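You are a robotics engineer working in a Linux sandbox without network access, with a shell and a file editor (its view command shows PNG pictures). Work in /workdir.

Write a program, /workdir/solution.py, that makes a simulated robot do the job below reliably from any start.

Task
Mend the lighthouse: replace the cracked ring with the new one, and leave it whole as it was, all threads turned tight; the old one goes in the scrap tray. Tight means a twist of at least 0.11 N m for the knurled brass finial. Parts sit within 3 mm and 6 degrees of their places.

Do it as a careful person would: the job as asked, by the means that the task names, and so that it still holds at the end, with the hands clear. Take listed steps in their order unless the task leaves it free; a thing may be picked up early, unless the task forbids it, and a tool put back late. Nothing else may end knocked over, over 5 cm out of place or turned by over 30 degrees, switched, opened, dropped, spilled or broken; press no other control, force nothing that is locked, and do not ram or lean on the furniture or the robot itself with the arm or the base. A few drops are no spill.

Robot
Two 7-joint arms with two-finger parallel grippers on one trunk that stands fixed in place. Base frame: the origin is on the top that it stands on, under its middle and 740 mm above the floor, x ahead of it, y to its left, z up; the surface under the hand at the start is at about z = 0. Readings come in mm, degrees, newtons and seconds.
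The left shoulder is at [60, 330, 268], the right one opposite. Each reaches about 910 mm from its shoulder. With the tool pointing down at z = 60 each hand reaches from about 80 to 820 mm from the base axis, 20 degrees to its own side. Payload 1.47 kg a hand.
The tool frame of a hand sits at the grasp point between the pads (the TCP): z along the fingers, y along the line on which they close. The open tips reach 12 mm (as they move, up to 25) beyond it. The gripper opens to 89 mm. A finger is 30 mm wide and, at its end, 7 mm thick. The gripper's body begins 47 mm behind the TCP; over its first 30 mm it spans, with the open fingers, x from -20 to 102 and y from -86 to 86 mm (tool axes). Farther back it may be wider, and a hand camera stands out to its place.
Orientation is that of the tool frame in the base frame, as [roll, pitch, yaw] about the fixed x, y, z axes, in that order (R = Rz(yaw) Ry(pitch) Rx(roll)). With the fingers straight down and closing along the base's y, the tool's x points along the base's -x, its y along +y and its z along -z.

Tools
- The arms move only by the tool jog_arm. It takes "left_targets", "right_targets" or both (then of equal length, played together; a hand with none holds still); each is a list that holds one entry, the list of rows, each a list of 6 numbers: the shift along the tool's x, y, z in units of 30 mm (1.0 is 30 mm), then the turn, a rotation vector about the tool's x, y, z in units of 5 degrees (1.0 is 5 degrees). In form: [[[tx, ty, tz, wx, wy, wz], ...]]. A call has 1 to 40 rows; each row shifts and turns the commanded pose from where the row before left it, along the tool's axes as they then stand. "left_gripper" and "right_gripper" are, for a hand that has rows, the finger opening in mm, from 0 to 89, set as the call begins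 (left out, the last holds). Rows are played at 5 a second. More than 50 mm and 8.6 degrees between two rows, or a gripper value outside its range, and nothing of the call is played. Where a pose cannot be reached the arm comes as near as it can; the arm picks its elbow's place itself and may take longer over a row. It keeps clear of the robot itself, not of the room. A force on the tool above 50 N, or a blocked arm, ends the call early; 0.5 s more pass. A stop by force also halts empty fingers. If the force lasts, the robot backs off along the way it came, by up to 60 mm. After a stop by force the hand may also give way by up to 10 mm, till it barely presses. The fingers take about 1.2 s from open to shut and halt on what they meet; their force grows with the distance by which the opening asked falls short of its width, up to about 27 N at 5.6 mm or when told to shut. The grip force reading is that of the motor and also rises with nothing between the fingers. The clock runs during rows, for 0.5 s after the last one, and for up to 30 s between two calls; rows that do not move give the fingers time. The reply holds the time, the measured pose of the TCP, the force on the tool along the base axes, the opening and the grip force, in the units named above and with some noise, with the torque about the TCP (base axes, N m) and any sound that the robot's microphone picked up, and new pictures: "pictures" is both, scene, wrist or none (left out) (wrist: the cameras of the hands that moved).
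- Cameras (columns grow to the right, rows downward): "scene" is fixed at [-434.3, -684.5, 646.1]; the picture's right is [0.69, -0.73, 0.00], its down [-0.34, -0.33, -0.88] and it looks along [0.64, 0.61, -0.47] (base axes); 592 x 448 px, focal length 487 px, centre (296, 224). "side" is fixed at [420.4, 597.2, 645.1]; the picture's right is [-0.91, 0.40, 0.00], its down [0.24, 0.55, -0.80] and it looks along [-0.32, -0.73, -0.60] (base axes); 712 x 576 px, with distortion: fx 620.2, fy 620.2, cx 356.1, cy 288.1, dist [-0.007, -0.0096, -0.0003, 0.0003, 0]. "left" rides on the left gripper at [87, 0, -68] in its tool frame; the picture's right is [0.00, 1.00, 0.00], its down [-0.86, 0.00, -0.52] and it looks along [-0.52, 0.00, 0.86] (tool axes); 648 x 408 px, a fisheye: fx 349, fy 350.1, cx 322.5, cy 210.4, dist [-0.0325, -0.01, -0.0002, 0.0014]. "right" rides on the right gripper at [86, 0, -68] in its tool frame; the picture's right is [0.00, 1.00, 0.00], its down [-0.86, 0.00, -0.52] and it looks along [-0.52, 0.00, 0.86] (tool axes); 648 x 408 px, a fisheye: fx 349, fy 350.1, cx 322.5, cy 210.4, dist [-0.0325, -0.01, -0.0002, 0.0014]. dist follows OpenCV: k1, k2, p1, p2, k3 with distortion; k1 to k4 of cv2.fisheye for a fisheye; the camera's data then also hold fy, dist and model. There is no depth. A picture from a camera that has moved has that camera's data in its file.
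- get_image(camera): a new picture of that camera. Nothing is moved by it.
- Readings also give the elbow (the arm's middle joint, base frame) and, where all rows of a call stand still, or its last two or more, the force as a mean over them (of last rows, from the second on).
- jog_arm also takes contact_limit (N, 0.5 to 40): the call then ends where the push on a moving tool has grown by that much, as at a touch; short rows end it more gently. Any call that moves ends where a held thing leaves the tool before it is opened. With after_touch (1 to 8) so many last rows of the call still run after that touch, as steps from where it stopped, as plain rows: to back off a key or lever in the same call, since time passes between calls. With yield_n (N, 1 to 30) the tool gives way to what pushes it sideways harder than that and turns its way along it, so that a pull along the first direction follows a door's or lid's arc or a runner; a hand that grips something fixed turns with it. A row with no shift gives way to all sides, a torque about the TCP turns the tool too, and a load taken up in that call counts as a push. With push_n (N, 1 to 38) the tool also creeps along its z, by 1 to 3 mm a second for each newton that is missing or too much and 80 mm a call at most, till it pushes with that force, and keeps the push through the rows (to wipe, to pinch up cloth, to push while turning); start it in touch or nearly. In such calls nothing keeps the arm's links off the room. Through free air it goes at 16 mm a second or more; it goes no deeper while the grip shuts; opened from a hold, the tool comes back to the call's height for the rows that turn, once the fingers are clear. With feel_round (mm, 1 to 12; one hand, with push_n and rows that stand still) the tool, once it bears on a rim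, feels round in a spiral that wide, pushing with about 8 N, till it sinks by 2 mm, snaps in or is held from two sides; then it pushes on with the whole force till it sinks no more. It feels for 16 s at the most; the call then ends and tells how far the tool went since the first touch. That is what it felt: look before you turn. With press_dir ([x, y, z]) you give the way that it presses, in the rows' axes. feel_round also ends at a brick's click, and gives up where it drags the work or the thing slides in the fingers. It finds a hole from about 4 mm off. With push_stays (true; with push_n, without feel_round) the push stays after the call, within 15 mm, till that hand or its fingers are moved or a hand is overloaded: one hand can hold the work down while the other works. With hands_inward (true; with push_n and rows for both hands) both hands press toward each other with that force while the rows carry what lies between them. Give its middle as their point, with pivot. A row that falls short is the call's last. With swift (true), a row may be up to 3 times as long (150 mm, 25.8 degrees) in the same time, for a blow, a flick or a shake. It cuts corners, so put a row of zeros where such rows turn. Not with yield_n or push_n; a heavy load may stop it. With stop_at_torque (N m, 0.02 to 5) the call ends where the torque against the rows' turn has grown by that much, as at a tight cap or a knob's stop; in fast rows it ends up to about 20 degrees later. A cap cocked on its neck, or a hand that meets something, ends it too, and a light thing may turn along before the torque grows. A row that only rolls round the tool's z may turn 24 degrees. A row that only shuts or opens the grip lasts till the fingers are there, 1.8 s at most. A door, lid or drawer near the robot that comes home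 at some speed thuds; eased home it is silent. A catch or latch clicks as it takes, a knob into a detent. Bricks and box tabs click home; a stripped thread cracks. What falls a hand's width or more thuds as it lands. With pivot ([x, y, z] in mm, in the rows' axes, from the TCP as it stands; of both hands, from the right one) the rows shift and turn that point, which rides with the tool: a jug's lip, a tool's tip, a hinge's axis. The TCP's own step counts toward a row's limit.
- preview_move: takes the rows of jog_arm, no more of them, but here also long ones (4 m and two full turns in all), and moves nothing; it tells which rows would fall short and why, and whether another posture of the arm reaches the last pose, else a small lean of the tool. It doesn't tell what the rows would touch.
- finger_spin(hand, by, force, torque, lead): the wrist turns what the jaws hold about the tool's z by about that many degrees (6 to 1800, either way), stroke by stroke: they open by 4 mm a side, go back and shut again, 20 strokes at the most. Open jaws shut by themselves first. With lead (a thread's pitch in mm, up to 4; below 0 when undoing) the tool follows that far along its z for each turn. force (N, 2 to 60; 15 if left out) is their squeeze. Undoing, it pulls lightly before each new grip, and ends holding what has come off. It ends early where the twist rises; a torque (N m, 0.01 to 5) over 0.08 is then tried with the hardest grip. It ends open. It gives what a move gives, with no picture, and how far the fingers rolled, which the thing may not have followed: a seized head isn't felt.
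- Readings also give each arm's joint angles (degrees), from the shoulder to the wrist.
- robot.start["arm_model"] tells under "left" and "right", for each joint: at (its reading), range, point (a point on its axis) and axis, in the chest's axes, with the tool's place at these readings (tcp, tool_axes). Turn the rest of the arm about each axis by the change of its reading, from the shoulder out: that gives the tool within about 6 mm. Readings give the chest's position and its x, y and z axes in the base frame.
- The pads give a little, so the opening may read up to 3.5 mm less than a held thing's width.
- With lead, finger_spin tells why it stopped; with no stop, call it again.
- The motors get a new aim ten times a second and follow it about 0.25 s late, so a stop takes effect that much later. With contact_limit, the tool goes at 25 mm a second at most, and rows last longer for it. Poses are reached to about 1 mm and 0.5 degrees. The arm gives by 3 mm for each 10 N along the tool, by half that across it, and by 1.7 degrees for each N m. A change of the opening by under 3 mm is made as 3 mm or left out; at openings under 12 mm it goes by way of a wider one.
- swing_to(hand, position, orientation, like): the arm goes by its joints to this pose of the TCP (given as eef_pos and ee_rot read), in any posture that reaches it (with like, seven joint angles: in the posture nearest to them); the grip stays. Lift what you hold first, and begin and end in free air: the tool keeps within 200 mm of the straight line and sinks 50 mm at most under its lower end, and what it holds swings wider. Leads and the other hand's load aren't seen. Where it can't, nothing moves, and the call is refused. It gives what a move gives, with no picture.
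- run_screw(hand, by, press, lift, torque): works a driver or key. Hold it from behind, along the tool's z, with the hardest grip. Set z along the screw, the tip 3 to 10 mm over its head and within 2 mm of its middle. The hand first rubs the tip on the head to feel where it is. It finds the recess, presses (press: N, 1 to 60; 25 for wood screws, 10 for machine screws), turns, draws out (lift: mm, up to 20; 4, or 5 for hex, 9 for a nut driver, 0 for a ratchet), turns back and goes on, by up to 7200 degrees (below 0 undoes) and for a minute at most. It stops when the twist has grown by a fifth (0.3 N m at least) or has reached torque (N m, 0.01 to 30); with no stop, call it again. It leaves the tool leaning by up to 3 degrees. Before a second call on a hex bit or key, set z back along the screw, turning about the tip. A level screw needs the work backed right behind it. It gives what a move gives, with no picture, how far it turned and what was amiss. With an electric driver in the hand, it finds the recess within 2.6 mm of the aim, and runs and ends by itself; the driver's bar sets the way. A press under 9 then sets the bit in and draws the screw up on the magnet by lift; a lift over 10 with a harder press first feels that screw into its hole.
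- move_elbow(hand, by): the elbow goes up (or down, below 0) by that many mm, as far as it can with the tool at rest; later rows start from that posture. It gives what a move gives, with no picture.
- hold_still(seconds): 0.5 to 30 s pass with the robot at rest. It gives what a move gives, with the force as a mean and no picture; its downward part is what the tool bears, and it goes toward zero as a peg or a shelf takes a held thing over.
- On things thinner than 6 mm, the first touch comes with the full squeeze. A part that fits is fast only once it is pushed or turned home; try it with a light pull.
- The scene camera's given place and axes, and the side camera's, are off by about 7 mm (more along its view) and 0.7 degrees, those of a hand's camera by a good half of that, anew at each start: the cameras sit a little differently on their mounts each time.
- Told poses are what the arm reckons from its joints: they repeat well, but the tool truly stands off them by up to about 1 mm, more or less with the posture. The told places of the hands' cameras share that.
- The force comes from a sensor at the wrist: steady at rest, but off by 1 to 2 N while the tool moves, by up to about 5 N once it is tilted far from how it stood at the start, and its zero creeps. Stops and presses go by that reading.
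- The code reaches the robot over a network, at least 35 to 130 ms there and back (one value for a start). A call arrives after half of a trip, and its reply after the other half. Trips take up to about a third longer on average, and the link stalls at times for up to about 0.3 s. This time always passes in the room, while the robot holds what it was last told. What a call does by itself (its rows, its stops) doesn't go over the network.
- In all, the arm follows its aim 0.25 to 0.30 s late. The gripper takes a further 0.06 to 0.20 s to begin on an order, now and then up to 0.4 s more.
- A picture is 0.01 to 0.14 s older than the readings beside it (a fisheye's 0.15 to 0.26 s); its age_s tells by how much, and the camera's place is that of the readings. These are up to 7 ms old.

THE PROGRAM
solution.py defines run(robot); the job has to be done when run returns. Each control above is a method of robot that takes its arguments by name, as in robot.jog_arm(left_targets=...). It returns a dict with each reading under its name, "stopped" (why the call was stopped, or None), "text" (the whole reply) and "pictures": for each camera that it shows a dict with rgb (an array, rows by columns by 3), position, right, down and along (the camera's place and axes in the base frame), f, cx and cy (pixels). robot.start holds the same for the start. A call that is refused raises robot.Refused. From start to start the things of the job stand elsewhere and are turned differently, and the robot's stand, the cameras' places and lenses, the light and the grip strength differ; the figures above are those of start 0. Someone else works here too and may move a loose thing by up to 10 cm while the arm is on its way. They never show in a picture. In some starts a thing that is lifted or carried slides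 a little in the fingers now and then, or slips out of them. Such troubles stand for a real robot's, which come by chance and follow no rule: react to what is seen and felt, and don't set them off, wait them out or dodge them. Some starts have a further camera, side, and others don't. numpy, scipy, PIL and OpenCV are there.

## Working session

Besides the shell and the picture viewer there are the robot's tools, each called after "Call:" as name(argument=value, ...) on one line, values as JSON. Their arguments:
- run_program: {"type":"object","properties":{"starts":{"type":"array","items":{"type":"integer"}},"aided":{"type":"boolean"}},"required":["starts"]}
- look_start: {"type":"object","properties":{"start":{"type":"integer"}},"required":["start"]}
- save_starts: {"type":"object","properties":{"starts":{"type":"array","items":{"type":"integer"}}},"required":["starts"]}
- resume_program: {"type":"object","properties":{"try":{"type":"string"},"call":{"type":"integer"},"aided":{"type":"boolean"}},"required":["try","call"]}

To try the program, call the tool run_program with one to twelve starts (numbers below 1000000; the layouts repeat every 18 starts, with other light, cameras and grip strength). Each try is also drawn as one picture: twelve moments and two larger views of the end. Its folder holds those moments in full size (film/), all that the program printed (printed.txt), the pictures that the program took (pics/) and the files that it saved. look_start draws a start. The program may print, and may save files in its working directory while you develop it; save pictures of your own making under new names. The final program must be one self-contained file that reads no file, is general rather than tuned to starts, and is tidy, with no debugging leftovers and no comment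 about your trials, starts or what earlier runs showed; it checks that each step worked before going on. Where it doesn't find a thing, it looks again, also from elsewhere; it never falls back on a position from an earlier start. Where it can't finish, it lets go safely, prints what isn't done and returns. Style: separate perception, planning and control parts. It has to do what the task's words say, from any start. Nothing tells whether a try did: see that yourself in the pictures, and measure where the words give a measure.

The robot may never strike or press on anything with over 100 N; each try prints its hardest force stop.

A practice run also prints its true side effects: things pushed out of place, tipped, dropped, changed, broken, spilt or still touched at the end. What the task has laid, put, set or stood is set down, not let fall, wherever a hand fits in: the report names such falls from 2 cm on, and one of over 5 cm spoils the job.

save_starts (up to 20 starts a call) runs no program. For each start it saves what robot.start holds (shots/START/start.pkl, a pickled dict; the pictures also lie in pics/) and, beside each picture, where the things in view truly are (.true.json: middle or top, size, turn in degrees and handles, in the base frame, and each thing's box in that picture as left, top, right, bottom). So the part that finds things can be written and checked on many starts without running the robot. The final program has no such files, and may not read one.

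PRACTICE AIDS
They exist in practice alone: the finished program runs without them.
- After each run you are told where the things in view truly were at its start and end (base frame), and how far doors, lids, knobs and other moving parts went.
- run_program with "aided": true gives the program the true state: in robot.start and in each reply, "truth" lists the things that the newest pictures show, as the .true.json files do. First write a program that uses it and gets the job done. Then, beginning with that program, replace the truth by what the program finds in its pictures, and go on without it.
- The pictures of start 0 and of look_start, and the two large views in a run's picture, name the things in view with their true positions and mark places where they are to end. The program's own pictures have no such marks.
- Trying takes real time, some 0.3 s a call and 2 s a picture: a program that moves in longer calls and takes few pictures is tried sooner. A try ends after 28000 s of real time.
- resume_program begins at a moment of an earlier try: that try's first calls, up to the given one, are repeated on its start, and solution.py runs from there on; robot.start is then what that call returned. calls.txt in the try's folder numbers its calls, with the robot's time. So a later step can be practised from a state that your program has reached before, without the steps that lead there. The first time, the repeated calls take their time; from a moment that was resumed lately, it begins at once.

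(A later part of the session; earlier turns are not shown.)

Call:
run_program(starts=[189,190,191,192,193,194,195,196,197,198,199,200])

```text
start 189: the program ran to its end; ended at 773 s after 410 calls; force stops 0; side effects: none; picture: runs/043_start189/film.png
truly, at the start (base frame, mm): new ring middle [124.0, 21.0, 15.0], turned 125.0 degrees; railed gallery middle [190.0, -100.0, 92.0], turned -90.0 degrees; lighthouse lantern middle [190.0, -100.0, 103.0], turned -90.0 degrees; lighthouse roof middle [190.0, -100.0, 127.0], turned -90.0 degrees; knurled brass finial middle [190.0, -100.0, 148.0], turned -90.0 degrees; cracked ring middle [190.0, -100.0, 67.0], turned -90.0 degrees; mayak scrap top [250.0, 236.0, 4.0], turned -119.0 degrees; leaflet middle [456.0, -409.0, 133.0], turned -104.0 degrees; scrap tray middle [250.0, 236.0, 13.0], turned -119.0 degrees; lighthouse rock middle [190.0, -100.0, 73.0], turned -90.0 degrees; glue bottle middle [595.0, 300.0, 60.0], turned -90.0 degrees
truly, at the end (base frame, mm): new ring middle [190.0, -100.0, 67.0], turned 0.0 degrees; railed gallery middle [190.0, -100.0, 92.0], turned -87.0 degrees; lighthouse lantern middle [190.0, -100.0, 103.0], turned -87.0 degrees; lighthouse roof middle [190.0, -100.0, 127.0], turned -90.0 degrees; knurled brass finial middle [190.0, -100.0, 148.0], turned 79.0 degrees; cracked ring middle [250.0, 235.0, 19.0], turned 53.0 degrees; mayak scrap top [250.0, 236.0, 4.0], turned -119.0 degrees; leaflet middle [456.0, -409.0, 133.0], turned -104.0 degrees; glue bottle middle [595.0, 300.0, 60.0], turned -90.0 degrees; paint pot middle [585.0, 400.0, 26.0], turned -60.0 degrees; scrap tray middle [250.0, 236.0, 13.0], turned -119.0 degrees
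The finial bore a twist of 0.15 N m.
The lighthouse is mended.

start 190: the program ran to its end; ended at 828 s after 443 calls; force stops 0; side effects: none; picture: runs/043_start190/film.png
truly, at the start (base frame, mm): new ring middle [244.0, 142.0, 15.0], turned 5.0 degrees; railed gallery middle [290.0, 276.0, 92.0], turned 45.0 degrees; lighthouse lantern middle [290.0, 276.0, 103.0], turned 45.0 degrees; lighthouse roof middle [290.0, 276.0, 127.0], turned 45.0 degrees; knurled brass finial middle [290.0, 276.0, 148.0], turned 45.0 degrees; cracked ring middle [290.0, 276.0, 67.0], turned 45.0 degrees; mayak scrap top [70.0, 156.0, 4.0], turned 27.0 degrees; leaflet middle [381.0, 675.0, 133.0], turned 60.0 degrees; lighthouse rock middle [290.0, 276.0, 73.0], turned 45.0 degrees
truly, at the end (base frame, mm): new ring middle [290.0, 276.0, 67.0], turned 45.0 degrees; railed gallery middle [290.0, 276.0, 92.0], turned 45.0 degrees; lighthouse lantern middle [290.0, 276.0, 103.0], turned 45.0 degrees; lighthouse roof middle [290.0, 276.0, 127.0], turned 45.0 degrees; knurled brass finial middle [290.0, 276.0, 148.0], turned -142.0 degrees; cracked ring middle [71.0, 156.0, 19.0], turned 93.0 degrees; mayak scrap top [70.0, 156.0, 4.0], turned 27.0 degrees; leaflet middle [381.0, 675.0, 133.0], turned 60.0 degrees
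The finial bore a twist of 0.15 N m.
The lighthouse is mended.

start 191: the program ran to its end; ended at 695 s after 374 calls; force stops 0; side effects: none; picture: runs/043_start191/film.png
truly, at the start (base frame, mm): new ring middle [267.0, 54.0, 15.0], turned 136.0 degrees; railed gallery middle [240.0, -50.0, 92.0], turned -90.0 degrees; lighthouse lantern middle [240.0, -50.0, 103.0], turned -90.0 degrees; lighthouse roof middle [240.0, -50.0, 127.0], turned -90.0 degrees; knurled brass finial middle [240.0, -50.0, 148.0], turned -90.0 degrees; cracked ring middle [240.0, -50.0, 67.0], turned -90.0 degrees; mayak scrap top [134.0, 123.0, 4.0], turned -108.0 degrees; leaflet middle [471.0, -277.0, 133.0], turned -99.0 degrees; lighthouse rock middle [240.0, -50.0, 73.0], turned -90.0 degrees; scrap tray middle [134.0, 123.0, 13.0], turned -108.0 degrees
truly, at the end (base frame, mm): new ring middle [239.0, -50.0, 67.0], turned 179.0 degrees; railed gallery middle [239.0, -51.0, 92.0], turned -92.0 degrees; lighthouse lantern middle [239.0, -50.0, 103.0], turned -92.0 degrees; lighthouse roof middle [239.0, -51.0, 127.0], turned -93.0 degrees; knurled brass finial middle [239.0, -50.0, 148.0], turned -95.0 degrees; cracked ring middle [134.0, 123.0, 19.0], turned -164.0 degrees; mayak scrap top [134.0, 123.0, 4.0], turned -108.0 degrees; leaflet middle [471.0, -277.0, 133.0], turned -99.0 degrees; glue bottle middle [645.0, 350.0, 60.0], turned -90.0 degrees
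The finial bore a twist of 0.15 N m.
The lighthouse is mended.

start 192: the program ran to its end; ended at 741 s after 385 calls; force stops 0; side effects: none; picture: runs/043_start192/film.png
truly, at the start (base frame, mm): new ring middle [142.0, 13.0, 15.0], turned -152.0 degrees; railed gallery middle [190.0, -100.0, 92.0], turned -90.0 degrees; lighthouse lantern middle [190.0, -100.0, 103.0], turned -90.0 degrees; lighthouse roof middle [190.0, -100.0, 127.0], turned -90.0 degrees; knurled brass finial middle [190.0, -100.0, 148.0], turned -90.0 degrees; cracked ring middle [190.0, -100.0, 67.0], turned -90.0 degrees; mayak scrap top [288.0, 227.0, 4.0], turned -96.0 degrees; leaflet middle [513.0, -259.0, 133.0], turned -79.0 degrees; lighthouse rock middle [190.0, -100.0, 73.0], turned -90.0 degrees
truly, at the end (base frame, mm): new ring middle [190.0, -100.0, 67.0], turned 180.0 degrees; railed gallery middle [190.0, -100.0, 92.0], turned -90.0 degrees; lighthouse lantern middle [190.0, -99.0, 103.0], turned -90.0 degrees; lighthouse roof middle [189.0, -100.0, 127.0], turned -90.0 degrees; knurled brass finial middle [190.0, -100.0, 148.0], turned 69.0 degrees; cracked ring middle [287.0, 227.0, 19.0], turned -152.0 degrees; mayak scrap top [288.0, 227.0, 4.0], turned -96.0 degrees; leaflet middle [513.0, -259.0, 133.0], turned -79.0 degrees; glue bottle middle [595.0, 300.0, 60.0], turned -90.0 degrees; paint pot middle [585.0, 400.0, 26.0], turned -60.0 degrees; scrap tray middle [288.0, 227.0, 13.0], turned -96.0 degrees
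The finial bore a twist of 0.125 N m.
The lighthouse is mended.

start 193: the program ran to its end; ended at 747 s after 395 calls; force stops 0; side effects: none; picture: runs/043_start193/film.png
truly, at the start (base frame, mm): new ring middle [106.0, 68.0, 15.0], turned -168.0 degrees; railed gallery middle [190.0, -50.0, 92.0], turned -90.0 degrees; lighthouse lantern middle [190.0, -50.0, 103.0], turned -90.0 degrees; lighthouse roof middle [190.0, -50.0, 127.0], turned -90.0 degrees; knurled brass finial middle [190.0, -50.0, 148.0], turned -90.0 degrees; cracked ring middle [190.0, -50.0, 67.0], turned -90.0 degrees; mayak scrap top [266.0, 168.0, 4.0], turned -59.0 degrees; leaflet middle [491.0, -230.0, 133.0], turned -108.0 degrees; scrap tray middle [266.0, 168.0, 13.0], turned -59.0 degrees; lighthouse rock middle [190.0, -50.0, 73.0], turned -90.0 degrees; glue bottle middle [595.0, 350.0, 60.0], turned -90.0 degrees
truly, at the end (base frame, mm): new ring middle [190.0, -49.0, 67.0], turned -90.0 degrees; railed gallery middle [190.0, -50.0, 92.0], turned -90.0 degrees; lighthouse lantern middle [190.0, -49.0, 103.0], turned -90.0 degrees; lighthouse roof middle [190.0, -50.0, 127.0], turned -90.0 degrees; knurled brass finial middle [190.0, -50.0, 148.0], turned 12.0 degrees; cracked ring middle [267.0, 168.0, 19.0], turned -117.0 degrees; mayak scrap top [266.0, 168.0, 4.0], turned -59.0 degrees; leaflet middle [491.0, -230.0, 133.0], turned -108.0 degrees; glue bottle middle [595.0, 350.0, 60.0], turned -90.0 degrees; paint pot middle [585.0, 450.0, 26.0], turned -60.0 degrees
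Trying again: the gallery is not where it was.
The finial bore a twist of 0.15 N m.
The lighthouse is mended.

start 194: the program ran to its end; ended at 748 s after 383 calls; force stops 0; side effects: none; picture: runs/043_start194/film.png
truly, at the start (base frame, mm): new ring middle [126.0, 61.0, 15.0], turned -158.0 degrees; railed gallery middle [190.0, -100.0, 92.0], turned -90.0 degrees; lighthouse lantern middle [190.0, -100.0, 103.0], turned -90.0 degrees; lighthouse roof middle [190.0, -100.0, 127.0], turned -90.0 degrees; knurled brass finial middle [190.0, -100.0, 148.0], turned -90.0 degrees; cracked ring middle [190.0, -100.0, 67.0], turned -90.0 degrees; mayak scrap top [317.0, 170.0, 4.0], turned -53.0 degrees; leaflet middle [490.0, -311.0, 133.0], turned -108.0 degrees; scrap tray middle [317.0, 170.0, 13.0], turned -53.0 degrees; lighthouse rock middle [190.0, -100.0, 73.0], turned -90.0 degrees
truly, at the end (base frame, mm): new ring middle [190.0, -101.0, 67.0], turned -90.0 degrees; railed gallery middle [190.0, -101.0, 92.0], turned -90.0 degrees; lighthouse lantern middle [190.0, -101.0, 103.0], turned -90.0 degrees; lighthouse roof middle [190.0, -100.0, 127.0], turned -90.0 degrees; knurled brass finial middle [190.0, -100.0, 148.0], turned 80.0 degrees; cracked ring middle [317.0, 170.0, 19.0], turned -149.0 degrees; mayak scrap top [317.0, 170.0, 4.0], turned -53.0 degrees; leaflet middle [490.0, -311.0, 133.0], turned -108.0 degrees; glue bottle middle [595.0, 300.0, 60.0], turned -90.0 degrees; paint pot middle [585.0, 400.0, 26.0], turned -60.0 degrees; scrap tray middle [317.0, 170.0, 13.0], turned -53.0 degrees
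The finial bore a twist of 0.15 N m.
The lighthouse is mended.

start 195: the program ran to its end; ended at 776 s after 415 calls; force stops 0; side effects: none; picture: runs/043_start195/film.png
truly, at the start (base frame, mm): new ring middle [140.0, 67.0, 15.0], turned -4.0 degrees; railed gallery middle [190.0, -100.0, 92.0], turned -90.0 degrees; lighthouse lantern middle [190.0, -100.0, 103.0], turned -90.0 degrees; lighthouse roof middle [190.0, -100.0, 127.0], turned -90.0 degrees; knurled brass finial middle [190.0, -100.0, 148.0], turned -90.0 degrees; cracked ring middle [190.0, -100.0, 67.0], turned -90.0 degrees; mayak scrap top [309.0, 123.0, 4.0], turned -57.0 degrees; scrap tray middle [309.0, 123.0, 13.0], turned -57.0 degrees; leaflet middle [524.0, -293.0, 133.0], turned -94.0 degrees; lighthouse rock middle [190.0, -100.0, 73.0], turned -90.0 degrees; glue bottle middle [595.0, 300.0, 60.0], turned -90.0 degrees
truly, at the end (base frame, mm): new ring middle [190.0, -101.0, 67.0], turned -90.0 degrees; railed gallery middle [191.0, -101.0, 92.0], turned -90.0 degrees; lighthouse lantern middle [191.0, -101.0, 103.0], turned -90.0 degrees; lighthouse roof middle [191.0, -101.0, 127.0], turned -90.0 degrees; knurled brass finial middle [190.0, -100.0, 148.0], turned 78.0 degrees; cracked ring middle [309.0, 122.0, 19.0], turned 16.0 degrees; mayak scrap top [309.0, 123.0, 4.0], turned -57.0 degrees; leaflet middle [524.0, -293.0, 133.0], turned -94.0 degrees; glue bottle middle [595.0, 300.0, 60.0], turned -90.0 degrees; paint pot middle [585.0, 400.0, 26.0], turned -60.0 degrees
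Trying again: the lantern is not where it was.
The finial bore a twist of 0.15 N m.
The lighthouse is mended.

start 196: the program ran to its end; ended at 707 s after 372 calls; force stops 0; side effects: none; picture: runs/043_start196/film.png
truly, at the start (base frame, mm): new ring middle [285.0, 103.0, 15.0], turned -78.0 degrees; railed gallery middle [240.0, -50.0, 92.0], turned -90.0 degrees; lighthouse lantern middle [240.0, -50.0, 103.0], turned -90.0 degrees; lighthouse roof middle [240.0, -50.0, 127.0], turned -90.0 degrees; knurled brass finial middle [240.0, -50.0, 148.0], turned -90.0 degrees; cracked ring middle [240.0, -50.0, 67.0], turned -90.0 degrees; mayak scrap top [142.0, 134.0, 4.0], turned -81.0 degrees; leaflet middle [528.0, -284.0, 133.0], turned -95.0 degrees; lighthouse rock middle [240.0, -50.0, 73.0], turned -90.0 degrees; scrap tray middle [142.0, 134.0, 13.0], turned -81.0 degrees
truly, at the end (base frame, mm): new ring middle [239.0, -50.0, 67.0], turned -179.0 degrees; railed gallery middle [240.0, -51.0, 92.0], turned -90.0 degrees; lighthouse lantern middle [239.0, -50.0, 103.0], turned -90.0 degrees; lighthouse roof middle [240.0, -50.0, 127.0], turned -90.0 degrees; knurled brass finial middle [240.0, -50.0, 148.0], turned -93.0 degrees; cracked ring middle [142.0, 134.0, 19.0], turned -173.0 degrees; mayak scrap top [142.0, 134.0, 4.0], turned -81.0 degrees; leaflet middle [528.0, -284.0, 133.0], turned -95.0 degrees; glue bottle middle [645.0, 350.0, 60.0], turned -90.0 degrees
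The finial bore a twist of 0.15 N m.
The lighthouse is mended.

start 197: the program ran to its end; ended at 751 s after 390 calls; force stops 0; side effects: none; picture: runs/043_start197/film.png
truly, at the start (base frame, mm): new ring middle [244.0, 77.0, 15.0], turned -56.0 degrees; railed gallery middle [240.0, -50.0, 92.0], turned -90.0 degrees; lighthouse lantern middle [240.0, -50.0, 103.0], turned -90.0 degrees; lighthouse roof middle [240.0, -50.0, 127.0], turned -90.0 degrees; knurled brass finial middle [240.0, -50.0, 148.0], turned -90.0 degrees; cracked ring middle [240.0, -50.0, 67.0], turned -90.0 degrees; mayak scrap top [220.0, 241.0, 4.0], turned -97.0 degrees; leaflet middle [462.0, -241.0, 133.0], turned -100.0 degrees; lighthouse rock middle [240.0, -50.0, 73.0], turned -90.0 degrees; scrap tray middle [220.0, 241.0, 13.0], turned -97.0 degrees
truly, at the end (base frame, mm): new ring middle [240.0, -51.0, 67.0], turned 0.0 degrees; railed gallery middle [241.0, -51.0, 92.0], turned -93.0 degrees; lighthouse lantern middle [240.0, -51.0, 103.0], turned -90.0 degrees; lighthouse roof middle [240.0, -51.0, 127.0], turned -90.0 degrees; knurled brass finial middle [240.0, -50.0, 148.0], turned -95.0 degrees; cracked ring middle [220.0, 241.0, 19.0], turned -145.0 degrees; mayak scrap top [220.0, 241.0, 4.0], turned -97.0 degrees; leaflet middle [462.0, -241.0, 133.0], turned -100.0 degrees; glue bottle middle [645.0, 350.0, 60.0], turned -90.0 degrees
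Trying again: the new ring is not where it was.
The finial bore a twist of 0.15 N m.
The lighthouse is mended.

start 198: the program ran to its end; ended at 917 s after 486 calls; force stops 0; side effects: none; picture: runs/043_start198/film.png
truly, at the start (base frame, mm): new ring middle [93.0, -13.0, 15.0], turned -164.0 degrees; railed gallery middle [140.0, -150.0, 92.0], turned -90.0 degrees; lighthouse lantern middle [140.0, -150.0, 103.0], turned -90.0 degrees; lighthouse roof middle [140.0, -150.0, 127.0], turned -90.0 degrees; knurled brass finial middle [140.0, -150.0, 148.0], turned -90.0 degrees; cracked ring middle [140.0, -150.0, 67.0], turned -90.0 degrees; mayak scrap top [106.0, 160.0, 4.0], turned -55.0 degrees; leaflet middle [464.0, -373.0, 133.0], turned -101.0 degrees; lighthouse rock middle [140.0, -150.0, 73.0], turned -90.0 degrees
truly, at the end (base frame, mm): new ring middle [140.0, -151.0, 67.0], turned -90.0 degrees; railed gallery middle [140.0, -150.0, 92.0], turned -89.0 degrees; lighthouse lantern middle [140.0, -150.0, 103.0], turned -90.0 degrees; lighthouse roof middle [140.0, -151.0, 127.0], turned -90.0 degrees; knurled brass finial middle [140.0, -150.0, 148.0], turned 0.0 degrees; cracked ring middle [106.0, 159.0, 19.0], turned -175.0 degrees; mayak scrap top [106.0, 160.0, 4.0], turned -55.0 degrees; leaflet middle [464.0, -373.0, 133.0], turned -101.0 degrees; paint pot middle [535.0, 350.0, 26.0], turned -60.0 degrees; glue bottle middle [545.0, 250.0, 60.0], turned -90.0 degrees
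The finial bore a twist of 0.15 N m.
The lighthouse is mended.

start 199: the program ran to its end; ended at 741 s after 403 calls; force stops 0; side effects: none; picture: runs/043_start199/film.png
truly, at the start (base frame, mm): new ring middle [136.0, -13.0, 15.0], turned -21.0 degrees; railed gallery middle [190.0, -100.0, 92.0], turned -90.0 degrees; lighthouse lantern middle [190.0, -100.0, 103.0], turned -90.0 degrees; lighthouse roof middle [190.0, -100.0, 127.0], turned -90.0 degrees; knurled brass finial middle [190.0, -100.0, 148.0], turned -90.0 degrees; cracked ring middle [190.0, -100.0, 67.0], turned -90.0 degrees; mayak scrap top [98.0, 125.0, 4.0], turned 166.0 degrees; leaflet middle [508.0, -251.0, 133.0], turned -99.0 degrees; lighthouse rock middle [190.0, -100.0, 73.0], turned -90.0 degrees
truly, at the end (base frame, mm): new ring middle [191.0, -101.0, 67.0], turned 90.0 degrees; railed gallery middle [191.0, -101.0, 92.0], turned -90.0 degrees; lighthouse lantern middle [191.0, -101.0, 103.0], turned -90.0 degrees; lighthouse roof middle [190.0, -101.0, 127.0], turned -90.0 degrees; knurled brass finial middle [191.0, -101.0, 148.0], turned 81.0 degrees; cracked ring middle [98.0, 126.0, 19.0], turned 154.0 degrees; mayak scrap top [98.0, 125.0, 4.0], turned 166.0 degrees; leaflet middle [508.0, -251.0, 133.0], turned -99.0 degrees; glue bottle middle [595.0, 300.0, 60.0], turned -90.0 degrees; paint pot middle [585.0, 400.0, 26.0], turned -60.0 degrees
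The finial bore a twist of 0.15 N m.
The lighthouse is mended.

start 200: the program ran to its end; ended at 833 s after 434 calls; force stops 0; side effects: none; picture: runs/043_start200/film.png
truly, at the start (base frame, mm): new ring middle [103.0, 112.0, 15.0], turned 68.0 degrees; railed gallery middle [219.0, 134.0, 92.0], turned 45.0 degrees; lighthouse lantern middle [219.0, 134.0, 103.0], turned 45.0 degrees; lighthouse roof middle [219.0, 134.0, 127.0], turned 45.0 degrees; knurled brass finial middle [219.0, 134.0, 148.0], turned 45.0 degrees; cracked ring middle [219.0, 134.0, 67.0], turned 45.0 degrees; mayak scrap top [107.0, -166.0, 4.0], turned 65.0 degrees; leaflet middle [378.0, 495.0, 133.0], turned 50.0 degrees; lighthouse rock middle [219.0, 134.0, 73.0], turned 45.0 degrees
truly, at the end (base frame, mm): new ring middle [219.0, 135.0, 67.0], turned 45.0 degrees; railed gallery middle [219.0, 135.0, 92.0], turned 44.0 degrees; lighthouse lantern middle [219.0, 135.0, 103.0], turned 45.0 degrees; lighthouse roof middle [219.0, 135.0, 127.0], turned 44.0 degrees; knurled brass finial middle [219.0, 134.0, 148.0], turned -88.0 degrees; cracked ring middle [108.0, -166.0, 19.0], turned 131.0 degrees; mayak scrap top [107.0, -166.0, 4.0], turned 65.0 degrees; leaflet middle [378.0, 495.0, 133.0], turned 50.0 degrees
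The finial bore a twist of 0.15 N m.
The lighthouse is mended.
```

```bash
cd /workdir && python3 - <<'E'
import cv2,glob,numpy as np
ims=[]
for d in sorted(glob.glob('runs/043_start*')):
    im=cv2.imread(d+'/film.png')[600:1000,50:590]
    cv2.putText(im,d[-3:],(5,25),0,0.8,(0,0,255),2); ims.append(cv2.resize(im,None,fx=.85,fy=.85))
cv2.imwrite('v/end043.png',np.vstack([np.hstack(ims[k:k+4]) for k in (0,4,8)]))
E
```

```text
(no output)
```

View /workdir/v/end043.png

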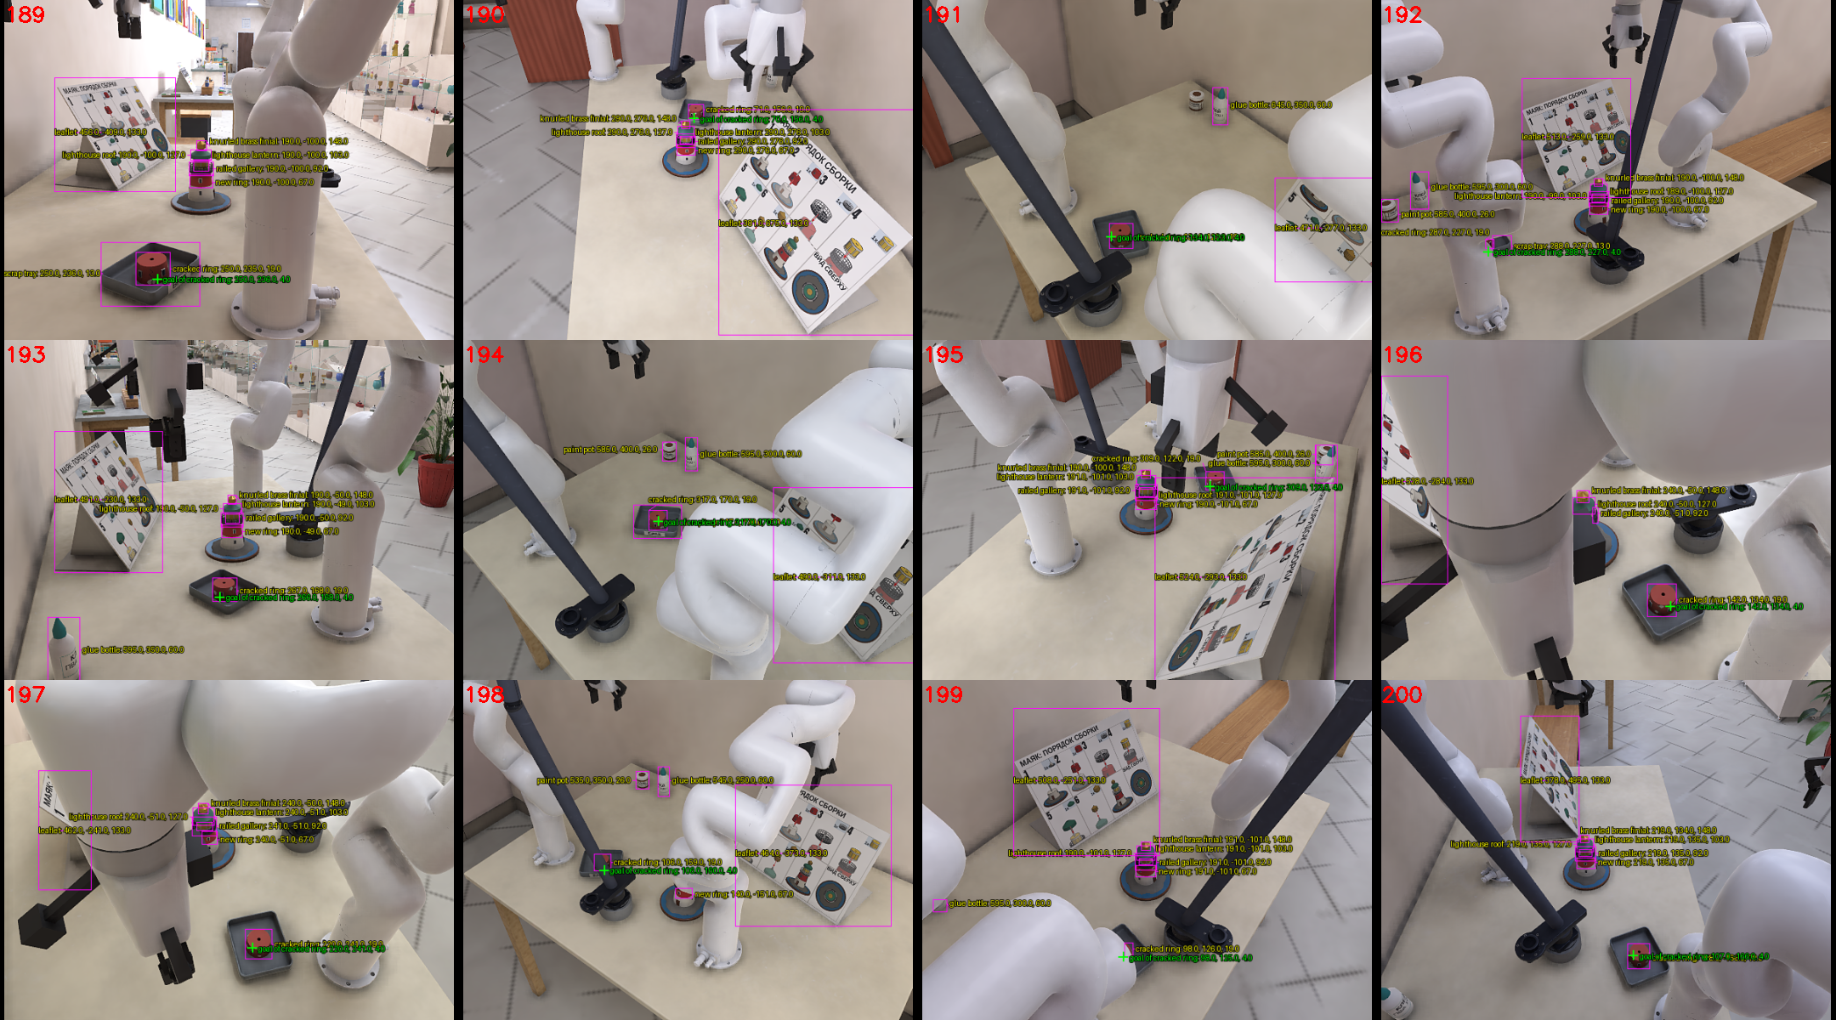

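Call:
run_program(starts=[201,202,203,204,205,206,207,208,209,210,211,212])

```text
start 201: the program ran to its end; ended at 903 s after 477 calls; force stops 0; side effects: none; picture: runs/044_start201/film.png
truly, at the start (base frame, mm): new ring middle [198.0, 76.0, 15.0], turned -116.0 degrees; railed gallery middle [240.0, -50.0, 92.0], turned -90.0 degrees; lighthouse lantern middle [240.0, -50.0, 103.0], turned -90.0 degrees; lighthouse roof middle [240.0, -50.0, 127.0], turned -90.0 degrees; knurled brass finial middle [240.0, -50.0, 148.0], turned -90.0 degrees; cracked ring middle [240.0, -50.0, 67.0], turned -90.0 degrees; mayak scrap top [194.0, 274.0, 4.0], turned -105.0 degrees; leaflet middle [468.0, -180.0, 133.0], turned -99.0 degrees; lighthouse rock middle [240.0, -50.0, 73.0], turned -90.0 degrees; scrap tray middle [194.0, 274.0, 13.0], turned -105.0 degrees
truly, at the end (base frame, mm): new ring middle [241.0, -50.0, 67.0], turned 179.0 degrees; railed gallery middle [241.0, -50.0, 92.0], turned -91.0 degrees; lighthouse lantern middle [241.0, -50.0, 103.0], turned -89.0 degrees; lighthouse roof middle [240.0, -50.0, 127.0], turned -90.0 degrees; knurled brass finial middle [240.0, -50.0, 148.0], turned 46.0 degrees; cracked ring middle [195.0, 273.0, 19.0], turned 81.0 degrees; mayak scrap top [194.0, 274.0, 4.0], turned -105.0 degrees; leaflet middle [468.0, -180.0, 133.0], turned -99.0 degrees; glue bottle middle [645.0, 350.0, 60.0], turned -90.0 degrees
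Trying again: the lantern is not where it was.
The finial bore a twist of 0.15 N m.
The lighthouse is mended.

start 202: the program ran to its end; ended at 701 s after 363 calls; force stops 0; side effects: none; picture: runs/044_start202/film.png
truly, at the start (base frame, mm): new ring middle [293.0, 54.0, 15.0], turned -179.0 degrees; railed gallery middle [240.0, -50.0, 92.0], turned -90.0 degrees; lighthouse lantern middle [240.0, -50.0, 103.0], turned -90.0 degrees; lighthouse roof middle [240.0, -50.0, 127.0], turned -90.0 degrees; knurled brass finial middle [240.0, -50.0, 148.0], turned -90.0 degrees; cracked ring middle [240.0, -50.0, 67.0], turned -90.0 degrees; mayak scrap top [154.0, 159.0, 4.0], turned -113.0 degrees; leaflet middle [508.0, -346.0, 133.0], turned -77.0 degrees; lighthouse rock middle [240.0, -50.0, 73.0], turned -90.0 degrees; scrap tray middle [154.0, 159.0, 13.0], turned -113.0 degrees
truly, at the end (base frame, mm): new ring middle [240.0, -50.0, 67.0], turned -179.0 degrees; railed gallery middle [240.0, -50.0, 92.0], turned -95.0 degrees; lighthouse lantern middle [240.0, -50.0, 103.0], turned -91.0 degrees; lighthouse roof middle [240.0, -50.0, 127.0], turned -98.0 degrees; knurled brass finial middle [240.0, -50.0, 148.0], turned -95.0 degrees; cracked ring middle [154.0, 159.0, 19.0], turned -176.0 degrees; mayak scrap top [154.0, 159.0, 4.0], turned -113.0 degrees; leaflet middle [508.0, -346.0, 133.0], turned -77.0 degrees; glue bottle middle [645.0, 350.0, 60.0], turned -90.0 degrees
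The finial bore a twist of 0.15 N m.
The lighthouse is mended.

start 203: the program ran to its end; ended at 710 s after 370 calls; force stops 0; side effects: none; picture: runs/044_start203/film.png
truly, at the start (base frame, mm): new ring middle [246.0, 26.0, 15.0], turned 131.0 degrees; railed gallery middle [190.0, -100.0, 92.0], turned -90.0 degrees; lighthouse lantern middle [190.0, -100.0, 103.0], turned -90.0 degrees; lighthouse roof middle [190.0, -100.0, 127.0], turned -90.0 degrees; knurled brass finial middle [190.0, -100.0, 148.0], turned -90.0 degrees; cracked ring middle [190.0, -100.0, 67.0], turned -90.0 degrees; mayak scrap top [206.0, 245.0, 4.0], turned -118.0 degrees; leaflet middle [467.0, -394.0, 133.0], turned -90.0 degrees; lighthouse rock middle [190.0, -100.0, 73.0], turned -90.0 degrees; scrap tray middle [206.0, 245.0, 13.0], turned -118.0 degrees
truly, at the end (base frame, mm): new ring middle [190.0, -100.0, 67.0], turned 90.0 degrees; railed gallery middle [190.0, -99.0, 92.0], turned -90.0 degrees; lighthouse lantern middle [190.0, -99.0, 103.0], turned -90.0 degrees; lighthouse roof middle [190.0, -100.0, 127.0], turned -90.0 degrees; knurled brass finial middle [190.0, -100.0, 148.0], turned 80.0 degrees; cracked ring middle [206.0, 244.0, 19.0], turned -175.0 degrees; mayak scrap top [206.0, 245.0, 4.0], turned -118.0 degrees; leaflet middle [467.0, -394.0, 133.0], turned -90.0 degrees; glue bottle middle [595.0, 300.0, 60.0], turned -90.0 degrees; paint pot middle [585.0, 400.0, 26.0], turned -60.0 degrees
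The finial bore a twist of 0.15 N m.
The lighthouse is mended.

start 204: the program ran to its end; ended at 1163 s after 592 calls; force stops 0; side effects: none; picture: runs/044_start204/film.png
truly, at the start (base frame, mm): new ring middle [270.0, 378.0, 15.0], turned 126.0 degrees; railed gallery middle [240.0, 250.0, 92.0], turned -90.0 degrees; lighthouse lantern middle [240.0, 250.0, 103.0], turned -90.0 degrees; lighthouse roof middle [240.0, 250.0, 127.0], turned -90.0 degrees; knurled brass finial middle [240.0, 250.0, 148.0], turned -90.0 degrees; cracked ring middle [240.0, 250.0, 67.0], turned -90.0 degrees; mayak scrap top [210.0, 540.0, 4.0], turned -85.0 degrees; leaflet middle [467.0, -3.0, 133.0], turned -78.0 degrees; scrap tray middle [210.0, 540.0, 13.0], turned -85.0 degrees; lighthouse rock middle [240.0, 250.0, 73.0], turned -90.0 degrees; glue bottle middle [645.0, 650.0, 60.0], turned -90.0 degrees
truly, at the end (base frame, mm): new ring middle [241.0, 250.0, 67.0], turned -178.0 degrees; railed gallery middle [241.0, 250.0, 92.0], turned -92.0 degrees; lighthouse lantern middle [240.0, 250.0, 103.0], turned -93.0 degrees; lighthouse roof middle [240.0, 250.0, 127.0], turned -93.0 degrees; knurled brass finial middle [240.0, 250.0, 148.0], turned -95.0 degrees; cracked ring middle [211.0, 540.0, 19.0], turned -141.0 degrees; mayak scrap top [210.0, 540.0, 4.0], turned -85.0 degrees; scrap tray middle [210.0, 540.0, 13.0], turned -85.0 degrees
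Trying again: the right arm was stopped on its way.
Trying again: the finial has left the fingers.
The finial bore a twist of 0.15 N m.
The lighthouse is mended.

start 205: the program ran to its end; ended at 794 s after 431 calls; force stops 0; side effects: none; picture: runs/044_start205/film.png
truly, at the start (base frame, mm): new ring middle [232.0, 6.0, 15.0], turned -165.0 degrees; railed gallery middle [140.0, -50.0, 92.0], turned -90.0 degrees; lighthouse lantern middle [140.0, -50.0, 103.0], turned -90.0 degrees; lighthouse roof middle [140.0, -50.0, 127.0], turned -90.0 degrees; knurled brass finial middle [140.0, -50.0, 148.0], turned -90.0 degrees; cracked ring middle [140.0, -50.0, 67.0], turned -90.0 degrees; mayak scrap top [101.0, 191.0, 4.0], turned -96.0 degrees; leaflet middle [461.0, -195.0, 133.0], turned -94.0 degrees; lighthouse rock middle [140.0, -50.0, 73.0], turned -90.0 degrees
truly, at the end (base frame, mm): new ring middle [139.0, -50.0, 67.0], turned 175.0 degrees; railed gallery middle [140.0, -50.0, 92.0], turned -90.0 degrees; lighthouse lantern middle [139.0, -50.0, 103.0], turned -90.0 degrees; lighthouse roof middle [140.0, -49.0, 127.0], turned -90.0 degrees; knurled brass finial middle [140.0, -50.0, 148.0], turned 138.0 degrees; cracked ring middle [100.0, 190.0, 19.0], turned -139.0 degrees; mayak scrap top [101.0, 191.0, 4.0], turned -96.0 degrees; leaflet middle [461.0, -195.0, 133.0], turned -94.0 degrees; glue bottle middle [545.0, 350.0, 60.0], turned -90.0 degrees; paint pot middle [535.0, 450.0, 26.0], turned -60.0 degrees
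Trying again: the finial has left the fingers.
Trying again: the finial is not where it was.
The finial bore a twist of 0.15 N m.
The lighthouse is mended.

start 206: the program ran to its end; ended at 318 s after 286 calls; force stops 0; side effects: none; picture: runs/044_start206/film.png
truly, at the start (base frame, mm): new ring middle [184.0, 237.0, 15.0], turned -43.0 degrees; railed gallery middle [240.0, 150.0, 92.0], turned -90.0 degrees; lighthouse lantern middle [240.0, 150.0, 103.0], turned -90.0 degrees; lighthouse roof middle [240.0, 150.0, 127.0], turned -90.0 degrees; knurled brass finial middle [240.0, 150.0, 148.0], turned -90.0 degrees; cracked ring middle [240.0, 150.0, 67.0], turned -90.0 degrees; mayak scrap top [175.0, 476.0, 4.0], turned -85.0 degrees; leaflet middle [534.0, -88.0, 133.0], turned -98.0 degrees; lighthouse rock middle [240.0, 150.0, 73.0], turned -90.0 degrees; glue bottle middle [645.0, 550.0, 60.0], turned -90.0 degrees; scrap tray middle [175.0, 476.0, 13.0], turned -85.0 degrees; paint pot middle [635.0, 650.0, 26.0], turned -60.0 degrees
truly, at the end (base frame, mm): new ring middle [184.0, 237.0, 15.0], turned -43.0 degrees; railed gallery middle [240.0, 150.0, 92.0], turned -90.0 degrees; lighthouse lantern middle [240.0, 150.0, 103.0], turned -90.0 degrees; lighthouse roof middle [240.0, 150.0, 127.0], turned -90.0 degrees; knurled brass finial middle [240.0, 150.0, 148.0], turned -90.0 degrees; cracked ring middle [240.0, 150.0, 67.0], turned -90.0 degrees; mayak scrap top [175.0, 476.0, 4.0], turned -85.0 degrees; leaflet middle [534.0, -88.0, 133.0], turned -98.0 degrees
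Trying again: the scrap tray is nowhere to be seen.
Trying again: the scrap tray is nowhere to be seen.
Trying again: the scrap tray is nowhere to be seen.
Trying again: the scrap tray is nowhere to be seen.
Trying again: the scrap tray is nowhere to be seen.
Trying again: the scrap tray is nowhere to be seen.
Trying again: the scrap tray is nowhere to be seen.
Trying again: the scrap tray is nowhere to be seen.
Giving up: a step failed too often.
Not done: the cracked ring is not in the scrap tray; the new ring is not on the lighthouse; the finial has not been tightened.

start 207: the program ran to its end; ended at 831 s after 475 calls; force stops 0; side effects: none; picture: runs/044_start207/film.png
truly, at the start (base frame, mm): new ring middle [124.0, 21.0, 15.0], turned 125.0 degrees; railed gallery middle [190.0, -100.0, 92.0], turned -90.0 degrees; lighthouse lantern middle [190.0, -100.0, 103.0], turned -90.0 degrees; lighthouse roof middle [190.0, -100.0, 127.0], turned -90.0 degrees; knurled brass finial middle [190.0, -100.0, 148.0], turned -90.0 degrees; cracked ring middle [190.0, -100.0, 67.0], turned -90.0 degrees; mayak scrap top [250.0, 236.0, 4.0], turned -119.0 degrees; leaflet middle [456.0, -409.0, 133.0], turned -104.0 degrees; glue bottle middle [595.0, 300.0, 60.0], turned -90.0 degrees
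truly, at the end (base frame, mm): new ring middle [190.0, -100.0, 67.0], turned -180.0 degrees; railed gallery middle [190.0, -100.0, 92.0], turned -88.0 degrees; lighthouse lantern middle [191.0, -100.0, 103.0], turned -90.0 degrees; lighthouse roof middle [190.0, -99.0, 127.0], turned -36.0 degrees; knurled brass finial middle [190.0, -100.0, 148.0], turned 88.0 degrees; cracked ring middle [252.0, 238.0, 19.0], turned -90.0 degrees; mayak scrap top [251.0, 237.0, 4.0], turned -119.0 degrees; leaflet middle [456.0, -409.0, 133.0], turned -104.0 degrees; glue bottle middle [595.0, 300.0, 60.0], turned -90.0 degrees; paint pot middle [585.0, 400.0, 26.0], turned -60.0 degrees; scrap tray middle [251.0, 237.0, 13.0], turned -119.0 degrees
Trying again: the cracked ring has left the fingers.
Trying again: the roof is not where it was.
The finial bore a twist of 0.15 N m.
The lighthouse is mended.

start 208: the program ran to its end; ended at 891 s after 463 calls; force stops 0; side effects: none; picture: runs/044_start208/film.png
truly, at the start (base frame, mm): new ring middle [244.0, 142.0, 15.0], turned 5.0 degrees; railed gallery middle [290.0, 276.0, 92.0], turned 45.0 degrees; lighthouse lantern middle [290.0, 276.0, 103.0], turned 45.0 degrees; lighthouse roof middle [290.0, 276.0, 127.0], turned 45.0 degrees; knurled brass finial middle [290.0, 276.0, 148.0], turned 45.0 degrees; cracked ring middle [290.0, 276.0, 67.0], turned 45.0 degrees; mayak scrap top [70.0, 156.0, 4.0], turned 27.0 degrees; leaflet middle [381.0, 675.0, 133.0], turned 60.0 degrees; lighthouse rock middle [290.0, 276.0, 73.0], turned 45.0 degrees
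truly, at the end (base frame, mm): new ring middle [290.0, 275.0, 67.0], turned 46.0 degrees; railed gallery middle [290.0, 276.0, 92.0], turned 22.0 degrees; lighthouse lantern middle [290.0, 276.0, 103.0], turned 46.0 degrees; lighthouse roof middle [290.0, 276.0, 127.0], turned 46.0 degrees; knurled brass finial middle [290.0, 276.0, 148.0], turned -141.0 degrees; cracked ring middle [72.0, 157.0, 19.0], turned 172.0 degrees; mayak scrap top [70.0, 156.0, 4.0], turned 27.0 degrees; leaflet middle [381.0, 675.0, 133.0], turned 60.0 degrees
Trying again: the hand touched something on its way down.
Trying again: the gallery is not where it was.
The finial bore a twist of 0.15 N m.
The lighthouse is mended.

start 209: the program ran to its end; ended at 759 s after 398 calls; force stops 0; side effects: none; picture: runs/044_start209/film.png
truly, at the start (base frame, mm): new ring middle [267.0, 54.0, 15.0], turned 136.0 degrees; railed gallery middle [240.0, -50.0, 92.0], turned -90.0 degrees; lighthouse lantern middle [240.0, -50.0, 103.0], turned -90.0 degrees; lighthouse roof middle [240.0, -50.0, 127.0], turned -90.0 degrees; knurled brass finial middle [240.0, -50.0, 148.0], turned -90.0 degrees; cracked ring middle [240.0, -50.0, 67.0], turned -90.0 degrees; mayak scrap top [134.0, 123.0, 4.0], turned -108.0 degrees; leaflet middle [471.0, -277.0, 133.0], turned -99.0 degrees; lighthouse rock middle [240.0, -50.0, 73.0], turned -90.0 degrees; scrap tray middle [134.0, 123.0, 13.0], turned -108.0 degrees
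truly, at the end (base frame, mm): new ring middle [240.0, -50.0, 67.0], turned 91.0 degrees; railed gallery middle [240.0, -51.0, 92.0], turned -90.0 degrees; lighthouse lantern middle [240.0, -51.0, 103.0], turned -91.0 degrees; lighthouse roof middle [240.0, -50.0, 127.0], turned -91.0 degrees; knurled brass finial middle [240.0, -50.0, 148.0], turned 83.0 degrees; cracked ring middle [134.0, 124.0, 19.0], turned -166.0 degrees; mayak scrap top [134.0, 123.0, 4.0], turned -108.0 degrees; leaflet middle [471.0, -277.0, 133.0], turned -99.0 degrees; glue bottle middle [645.0, 350.0, 60.0], turned -90.0 degrees
Trying again: the gallery is not where it was.
The finial bore a twist of 0.15 N m.
The lighthouse is mended.

start 210: the program ran to its end; ended at 776 s after 420 calls; force stops 0; side effects: none; picture: runs/044_start210/film.png
truly, at the start (base frame, mm): new ring middle [142.0, 13.0, 15.0], turned -152.0 degrees; railed gallery middle [190.0, -100.0, 92.0], turned -90.0 degrees; lighthouse lantern middle [190.0, -100.0, 103.0], turned -90.0 degrees; lighthouse roof middle [190.0, -100.0, 127.0], turned -90.0 degrees; knurled brass finial middle [190.0, -100.0, 148.0], turned -90.0 degrees; cracked ring middle [190.0, -100.0, 67.0], turned -90.0 degrees; mayak scrap top [288.0, 227.0, 4.0], turned -96.0 degrees; leaflet middle [513.0, -259.0, 133.0], turned -79.0 degrees; scrap tray middle [288.0, 227.0, 13.0], turned -96.0 degrees; glue bottle middle [595.0, 300.0, 60.0], turned -90.0 degrees; lighthouse rock middle [190.0, -100.0, 73.0], turned -90.0 degrees
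truly, at the end (base frame, mm): new ring middle [190.0, -100.0, 67.0], turned 87.0 degrees; railed gallery middle [191.0, -100.0, 92.0], turned -87.0 degrees; lighthouse lantern middle [191.0, -100.0, 103.0], turned -86.0 degrees; lighthouse roof middle [190.0, -100.0, 127.0], turned -90.0 degrees; knurled brass finial middle [190.0, -100.0, 148.0], turned 145.0 degrees; cracked ring middle [288.0, 242.0, 19.0], turned 39.0 degrees; mayak scrap top [290.0, 243.0, 4.0], turned -101.0 degrees; leaflet middle [513.0, -259.0, 133.0], turned -79.0 degrees; glue bottle middle [595.0, 300.0, 60.0], turned -90.0 degrees; paint pot middle [585.0, 400.0, 26.0], turned -60.0 degrees; scrap tray middle [290.0, 243.0, 13.0], turned -101.0 degrees
Trying again: the finial has left the fingers.
The finial bore a twist of 0.15 N m.
The lighthouse is mended.

start 211: the program ran to its end; ended at 866 s after 618 calls; force stops 0; side effects: none; picture: runs/044_start211/film.png
truly, at the start (base frame, mm): new ring middle [106.0, 68.0, 15.0], turned -168.0 degrees; railed gallery middle [190.0, -50.0, 92.0], turned -90.0 degrees; lighthouse lantern middle [190.0, -50.0, 103.0], turned -90.0 degrees; lighthouse roof middle [190.0, -50.0, 127.0], turned -90.0 degrees; knurled brass finial middle [190.0, -50.0, 148.0], turned -90.0 degrees; cracked ring middle [190.0, -50.0, 67.0], turned -90.0 degrees; mayak scrap top [266.0, 168.0, 4.0], turned -59.0 degrees; leaflet middle [491.0, -230.0, 133.0], turned -108.0 degrees; scrap tray middle [266.0, 168.0, 13.0], turned -59.0 degrees; lighthouse rock middle [190.0, -50.0, 73.0], turned -90.0 degrees
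truly, at the end (base frame, mm): new ring middle [190.0, -51.0, 67.0], turned -90.0 degrees; railed gallery middle [190.0, -51.0, 92.0], turned -89.0 degrees; lighthouse lantern middle [190.0, -50.0, 103.0], turned -84.0 degrees; lighthouse roof middle [190.0, -50.0, 127.0], turned -86.0 degrees; knurled brass finial middle [396.0, 15.0, -18.0], turned -10.0 degrees; cracked ring middle [265.0, 167.0, 19.0], turned -107.0 degrees; mayak scrap top [266.0, 168.0, 4.0], turned -59.0 degrees; leaflet middle [491.0, -230.0, 133.0], turned -108.0 degrees; glue bottle middle [595.0, 350.0, 60.0], turned -90.0 degrees; paint pot middle [585.0, 450.0, 26.0], turned -60.0 degrees
Trying again: the finial has left the fingers.
Trying again: the finial is nowhere to be seen.
Trying again: the finial is nowhere to be seen.
Trying again: the finial is nowhere to be seen.
Trying again: the finial is nowhere to be seen.
Trying again: the finial is nowhere to be seen.
Trying again: the finial is nowhere to be seen.
Trying again: the finial is nowhere to be seen.
Giving up: a step failed too often.
Not done: the finial is not on the lighthouse; the finial has not been tightened.

start 212: the program ran to its end; ended at 759 s after 407 calls; force stops 0; side effects: none; picture: runs/044_start212/film.png
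truly, at the start (base frame, mm): new ring middle [126.0, 61.0, 15.0], turned -158.0 degrees; railed gallery middle [190.0, -100.0, 92.0], turned -90.0 degrees; lighthouse lantern middle [190.0, -100.0, 103.0], turned -90.0 degrees; lighthouse roof middle [190.0, -100.0, 127.0], turned -90.0 degrees; knurled brass finial middle [190.0, -100.0, 148.0], turned -90.0 degrees; cracked ring middle [190.0, -100.0, 67.0], turned -90.0 degrees; mayak scrap top [317.0, 170.0, 4.0], turned -53.0 degrees; leaflet middle [490.0, -311.0, 133.0], turned -108.0 degrees; glue bottle middle [595.0, 300.0, 60.0], turned -90.0 degrees; scrap tray middle [317.0, 170.0, 13.0], turned -53.0 degrees; lighthouse rock middle [190.0, -100.0, 73.0], turned -90.0 degrees
truly, at the end (base frame, mm): new ring middle [190.0, -100.0, 67.0], turned -90.0 degrees; railed gallery middle [190.0, -100.0, 92.0], turned -90.0 degrees; lighthouse lantern middle [190.0, -99.0, 103.0], turned -89.0 degrees; lighthouse roof middle [190.0, -100.0, 127.0], turned -89.0 degrees; knurled brass finial middle [190.0, -100.0, 148.0], turned 82.0 degrees; cracked ring middle [317.0, 169.0, 19.0], turned 51.0 degrees; mayak scrap top [317.0, 170.0, 4.0], turned -53.0 degrees; leaflet middle [490.0, -311.0, 133.0], turned -108.0 degrees; glue bottle middle [595.0, 300.0, 60.0], turned -90.0 degrees; paint pot middle [585.0, 400.0, 26.0], turned -60.0 degrees; scrap tray middle [317.0, 170.0, 13.0], turned -53.0 degrees
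The finial bore a twist of 0.15 N m.
The lighthouse is mended.
```

```bash
cd /workdir
ls runs/044_start206/pics | head -40; python3 - <<'E'
import cv2,glob,numpy as np
fs=sorted(f for f in glob.glob('/workdir/runs/044_start206/pics/*.png') if 'left' in f or 'right' in f)[:12]
ims=[]
for f in fs:
    im=cv2.imread(f); cv2.putText(im,f.split('/')[-1],(5,25),0,0.7,(0,0,255),2); ims.append(im)
cv2.imwrite('/workdir/v/s206.png',np.vstack([np.hstack(ims[k:k+3]) for k in (0,3,6,9)]))
E
```

```text
000_left.json
000_left.png
000_right.json
000_right.png
000_scene.json
000_scene.png
000_side.json
000_side.png
008_left.json
008_left.png
010_right.json
010_right.png
015_left.json
015_left.png
021_left.json
021_left.png
026_left.json
026_left.png
033_right.json
033_right.png
040_left.json
040_left.png
047_right.json
047_right.png
052_left.json
052_left.png
054_right.json
054_right.png
059_left.json
059_left.png
064_left.json
064_left.png
071_right.json
071_right.png
078_left.json
078_left.png
085_right.json
085_right.png
089_left.json
089_left.png
```

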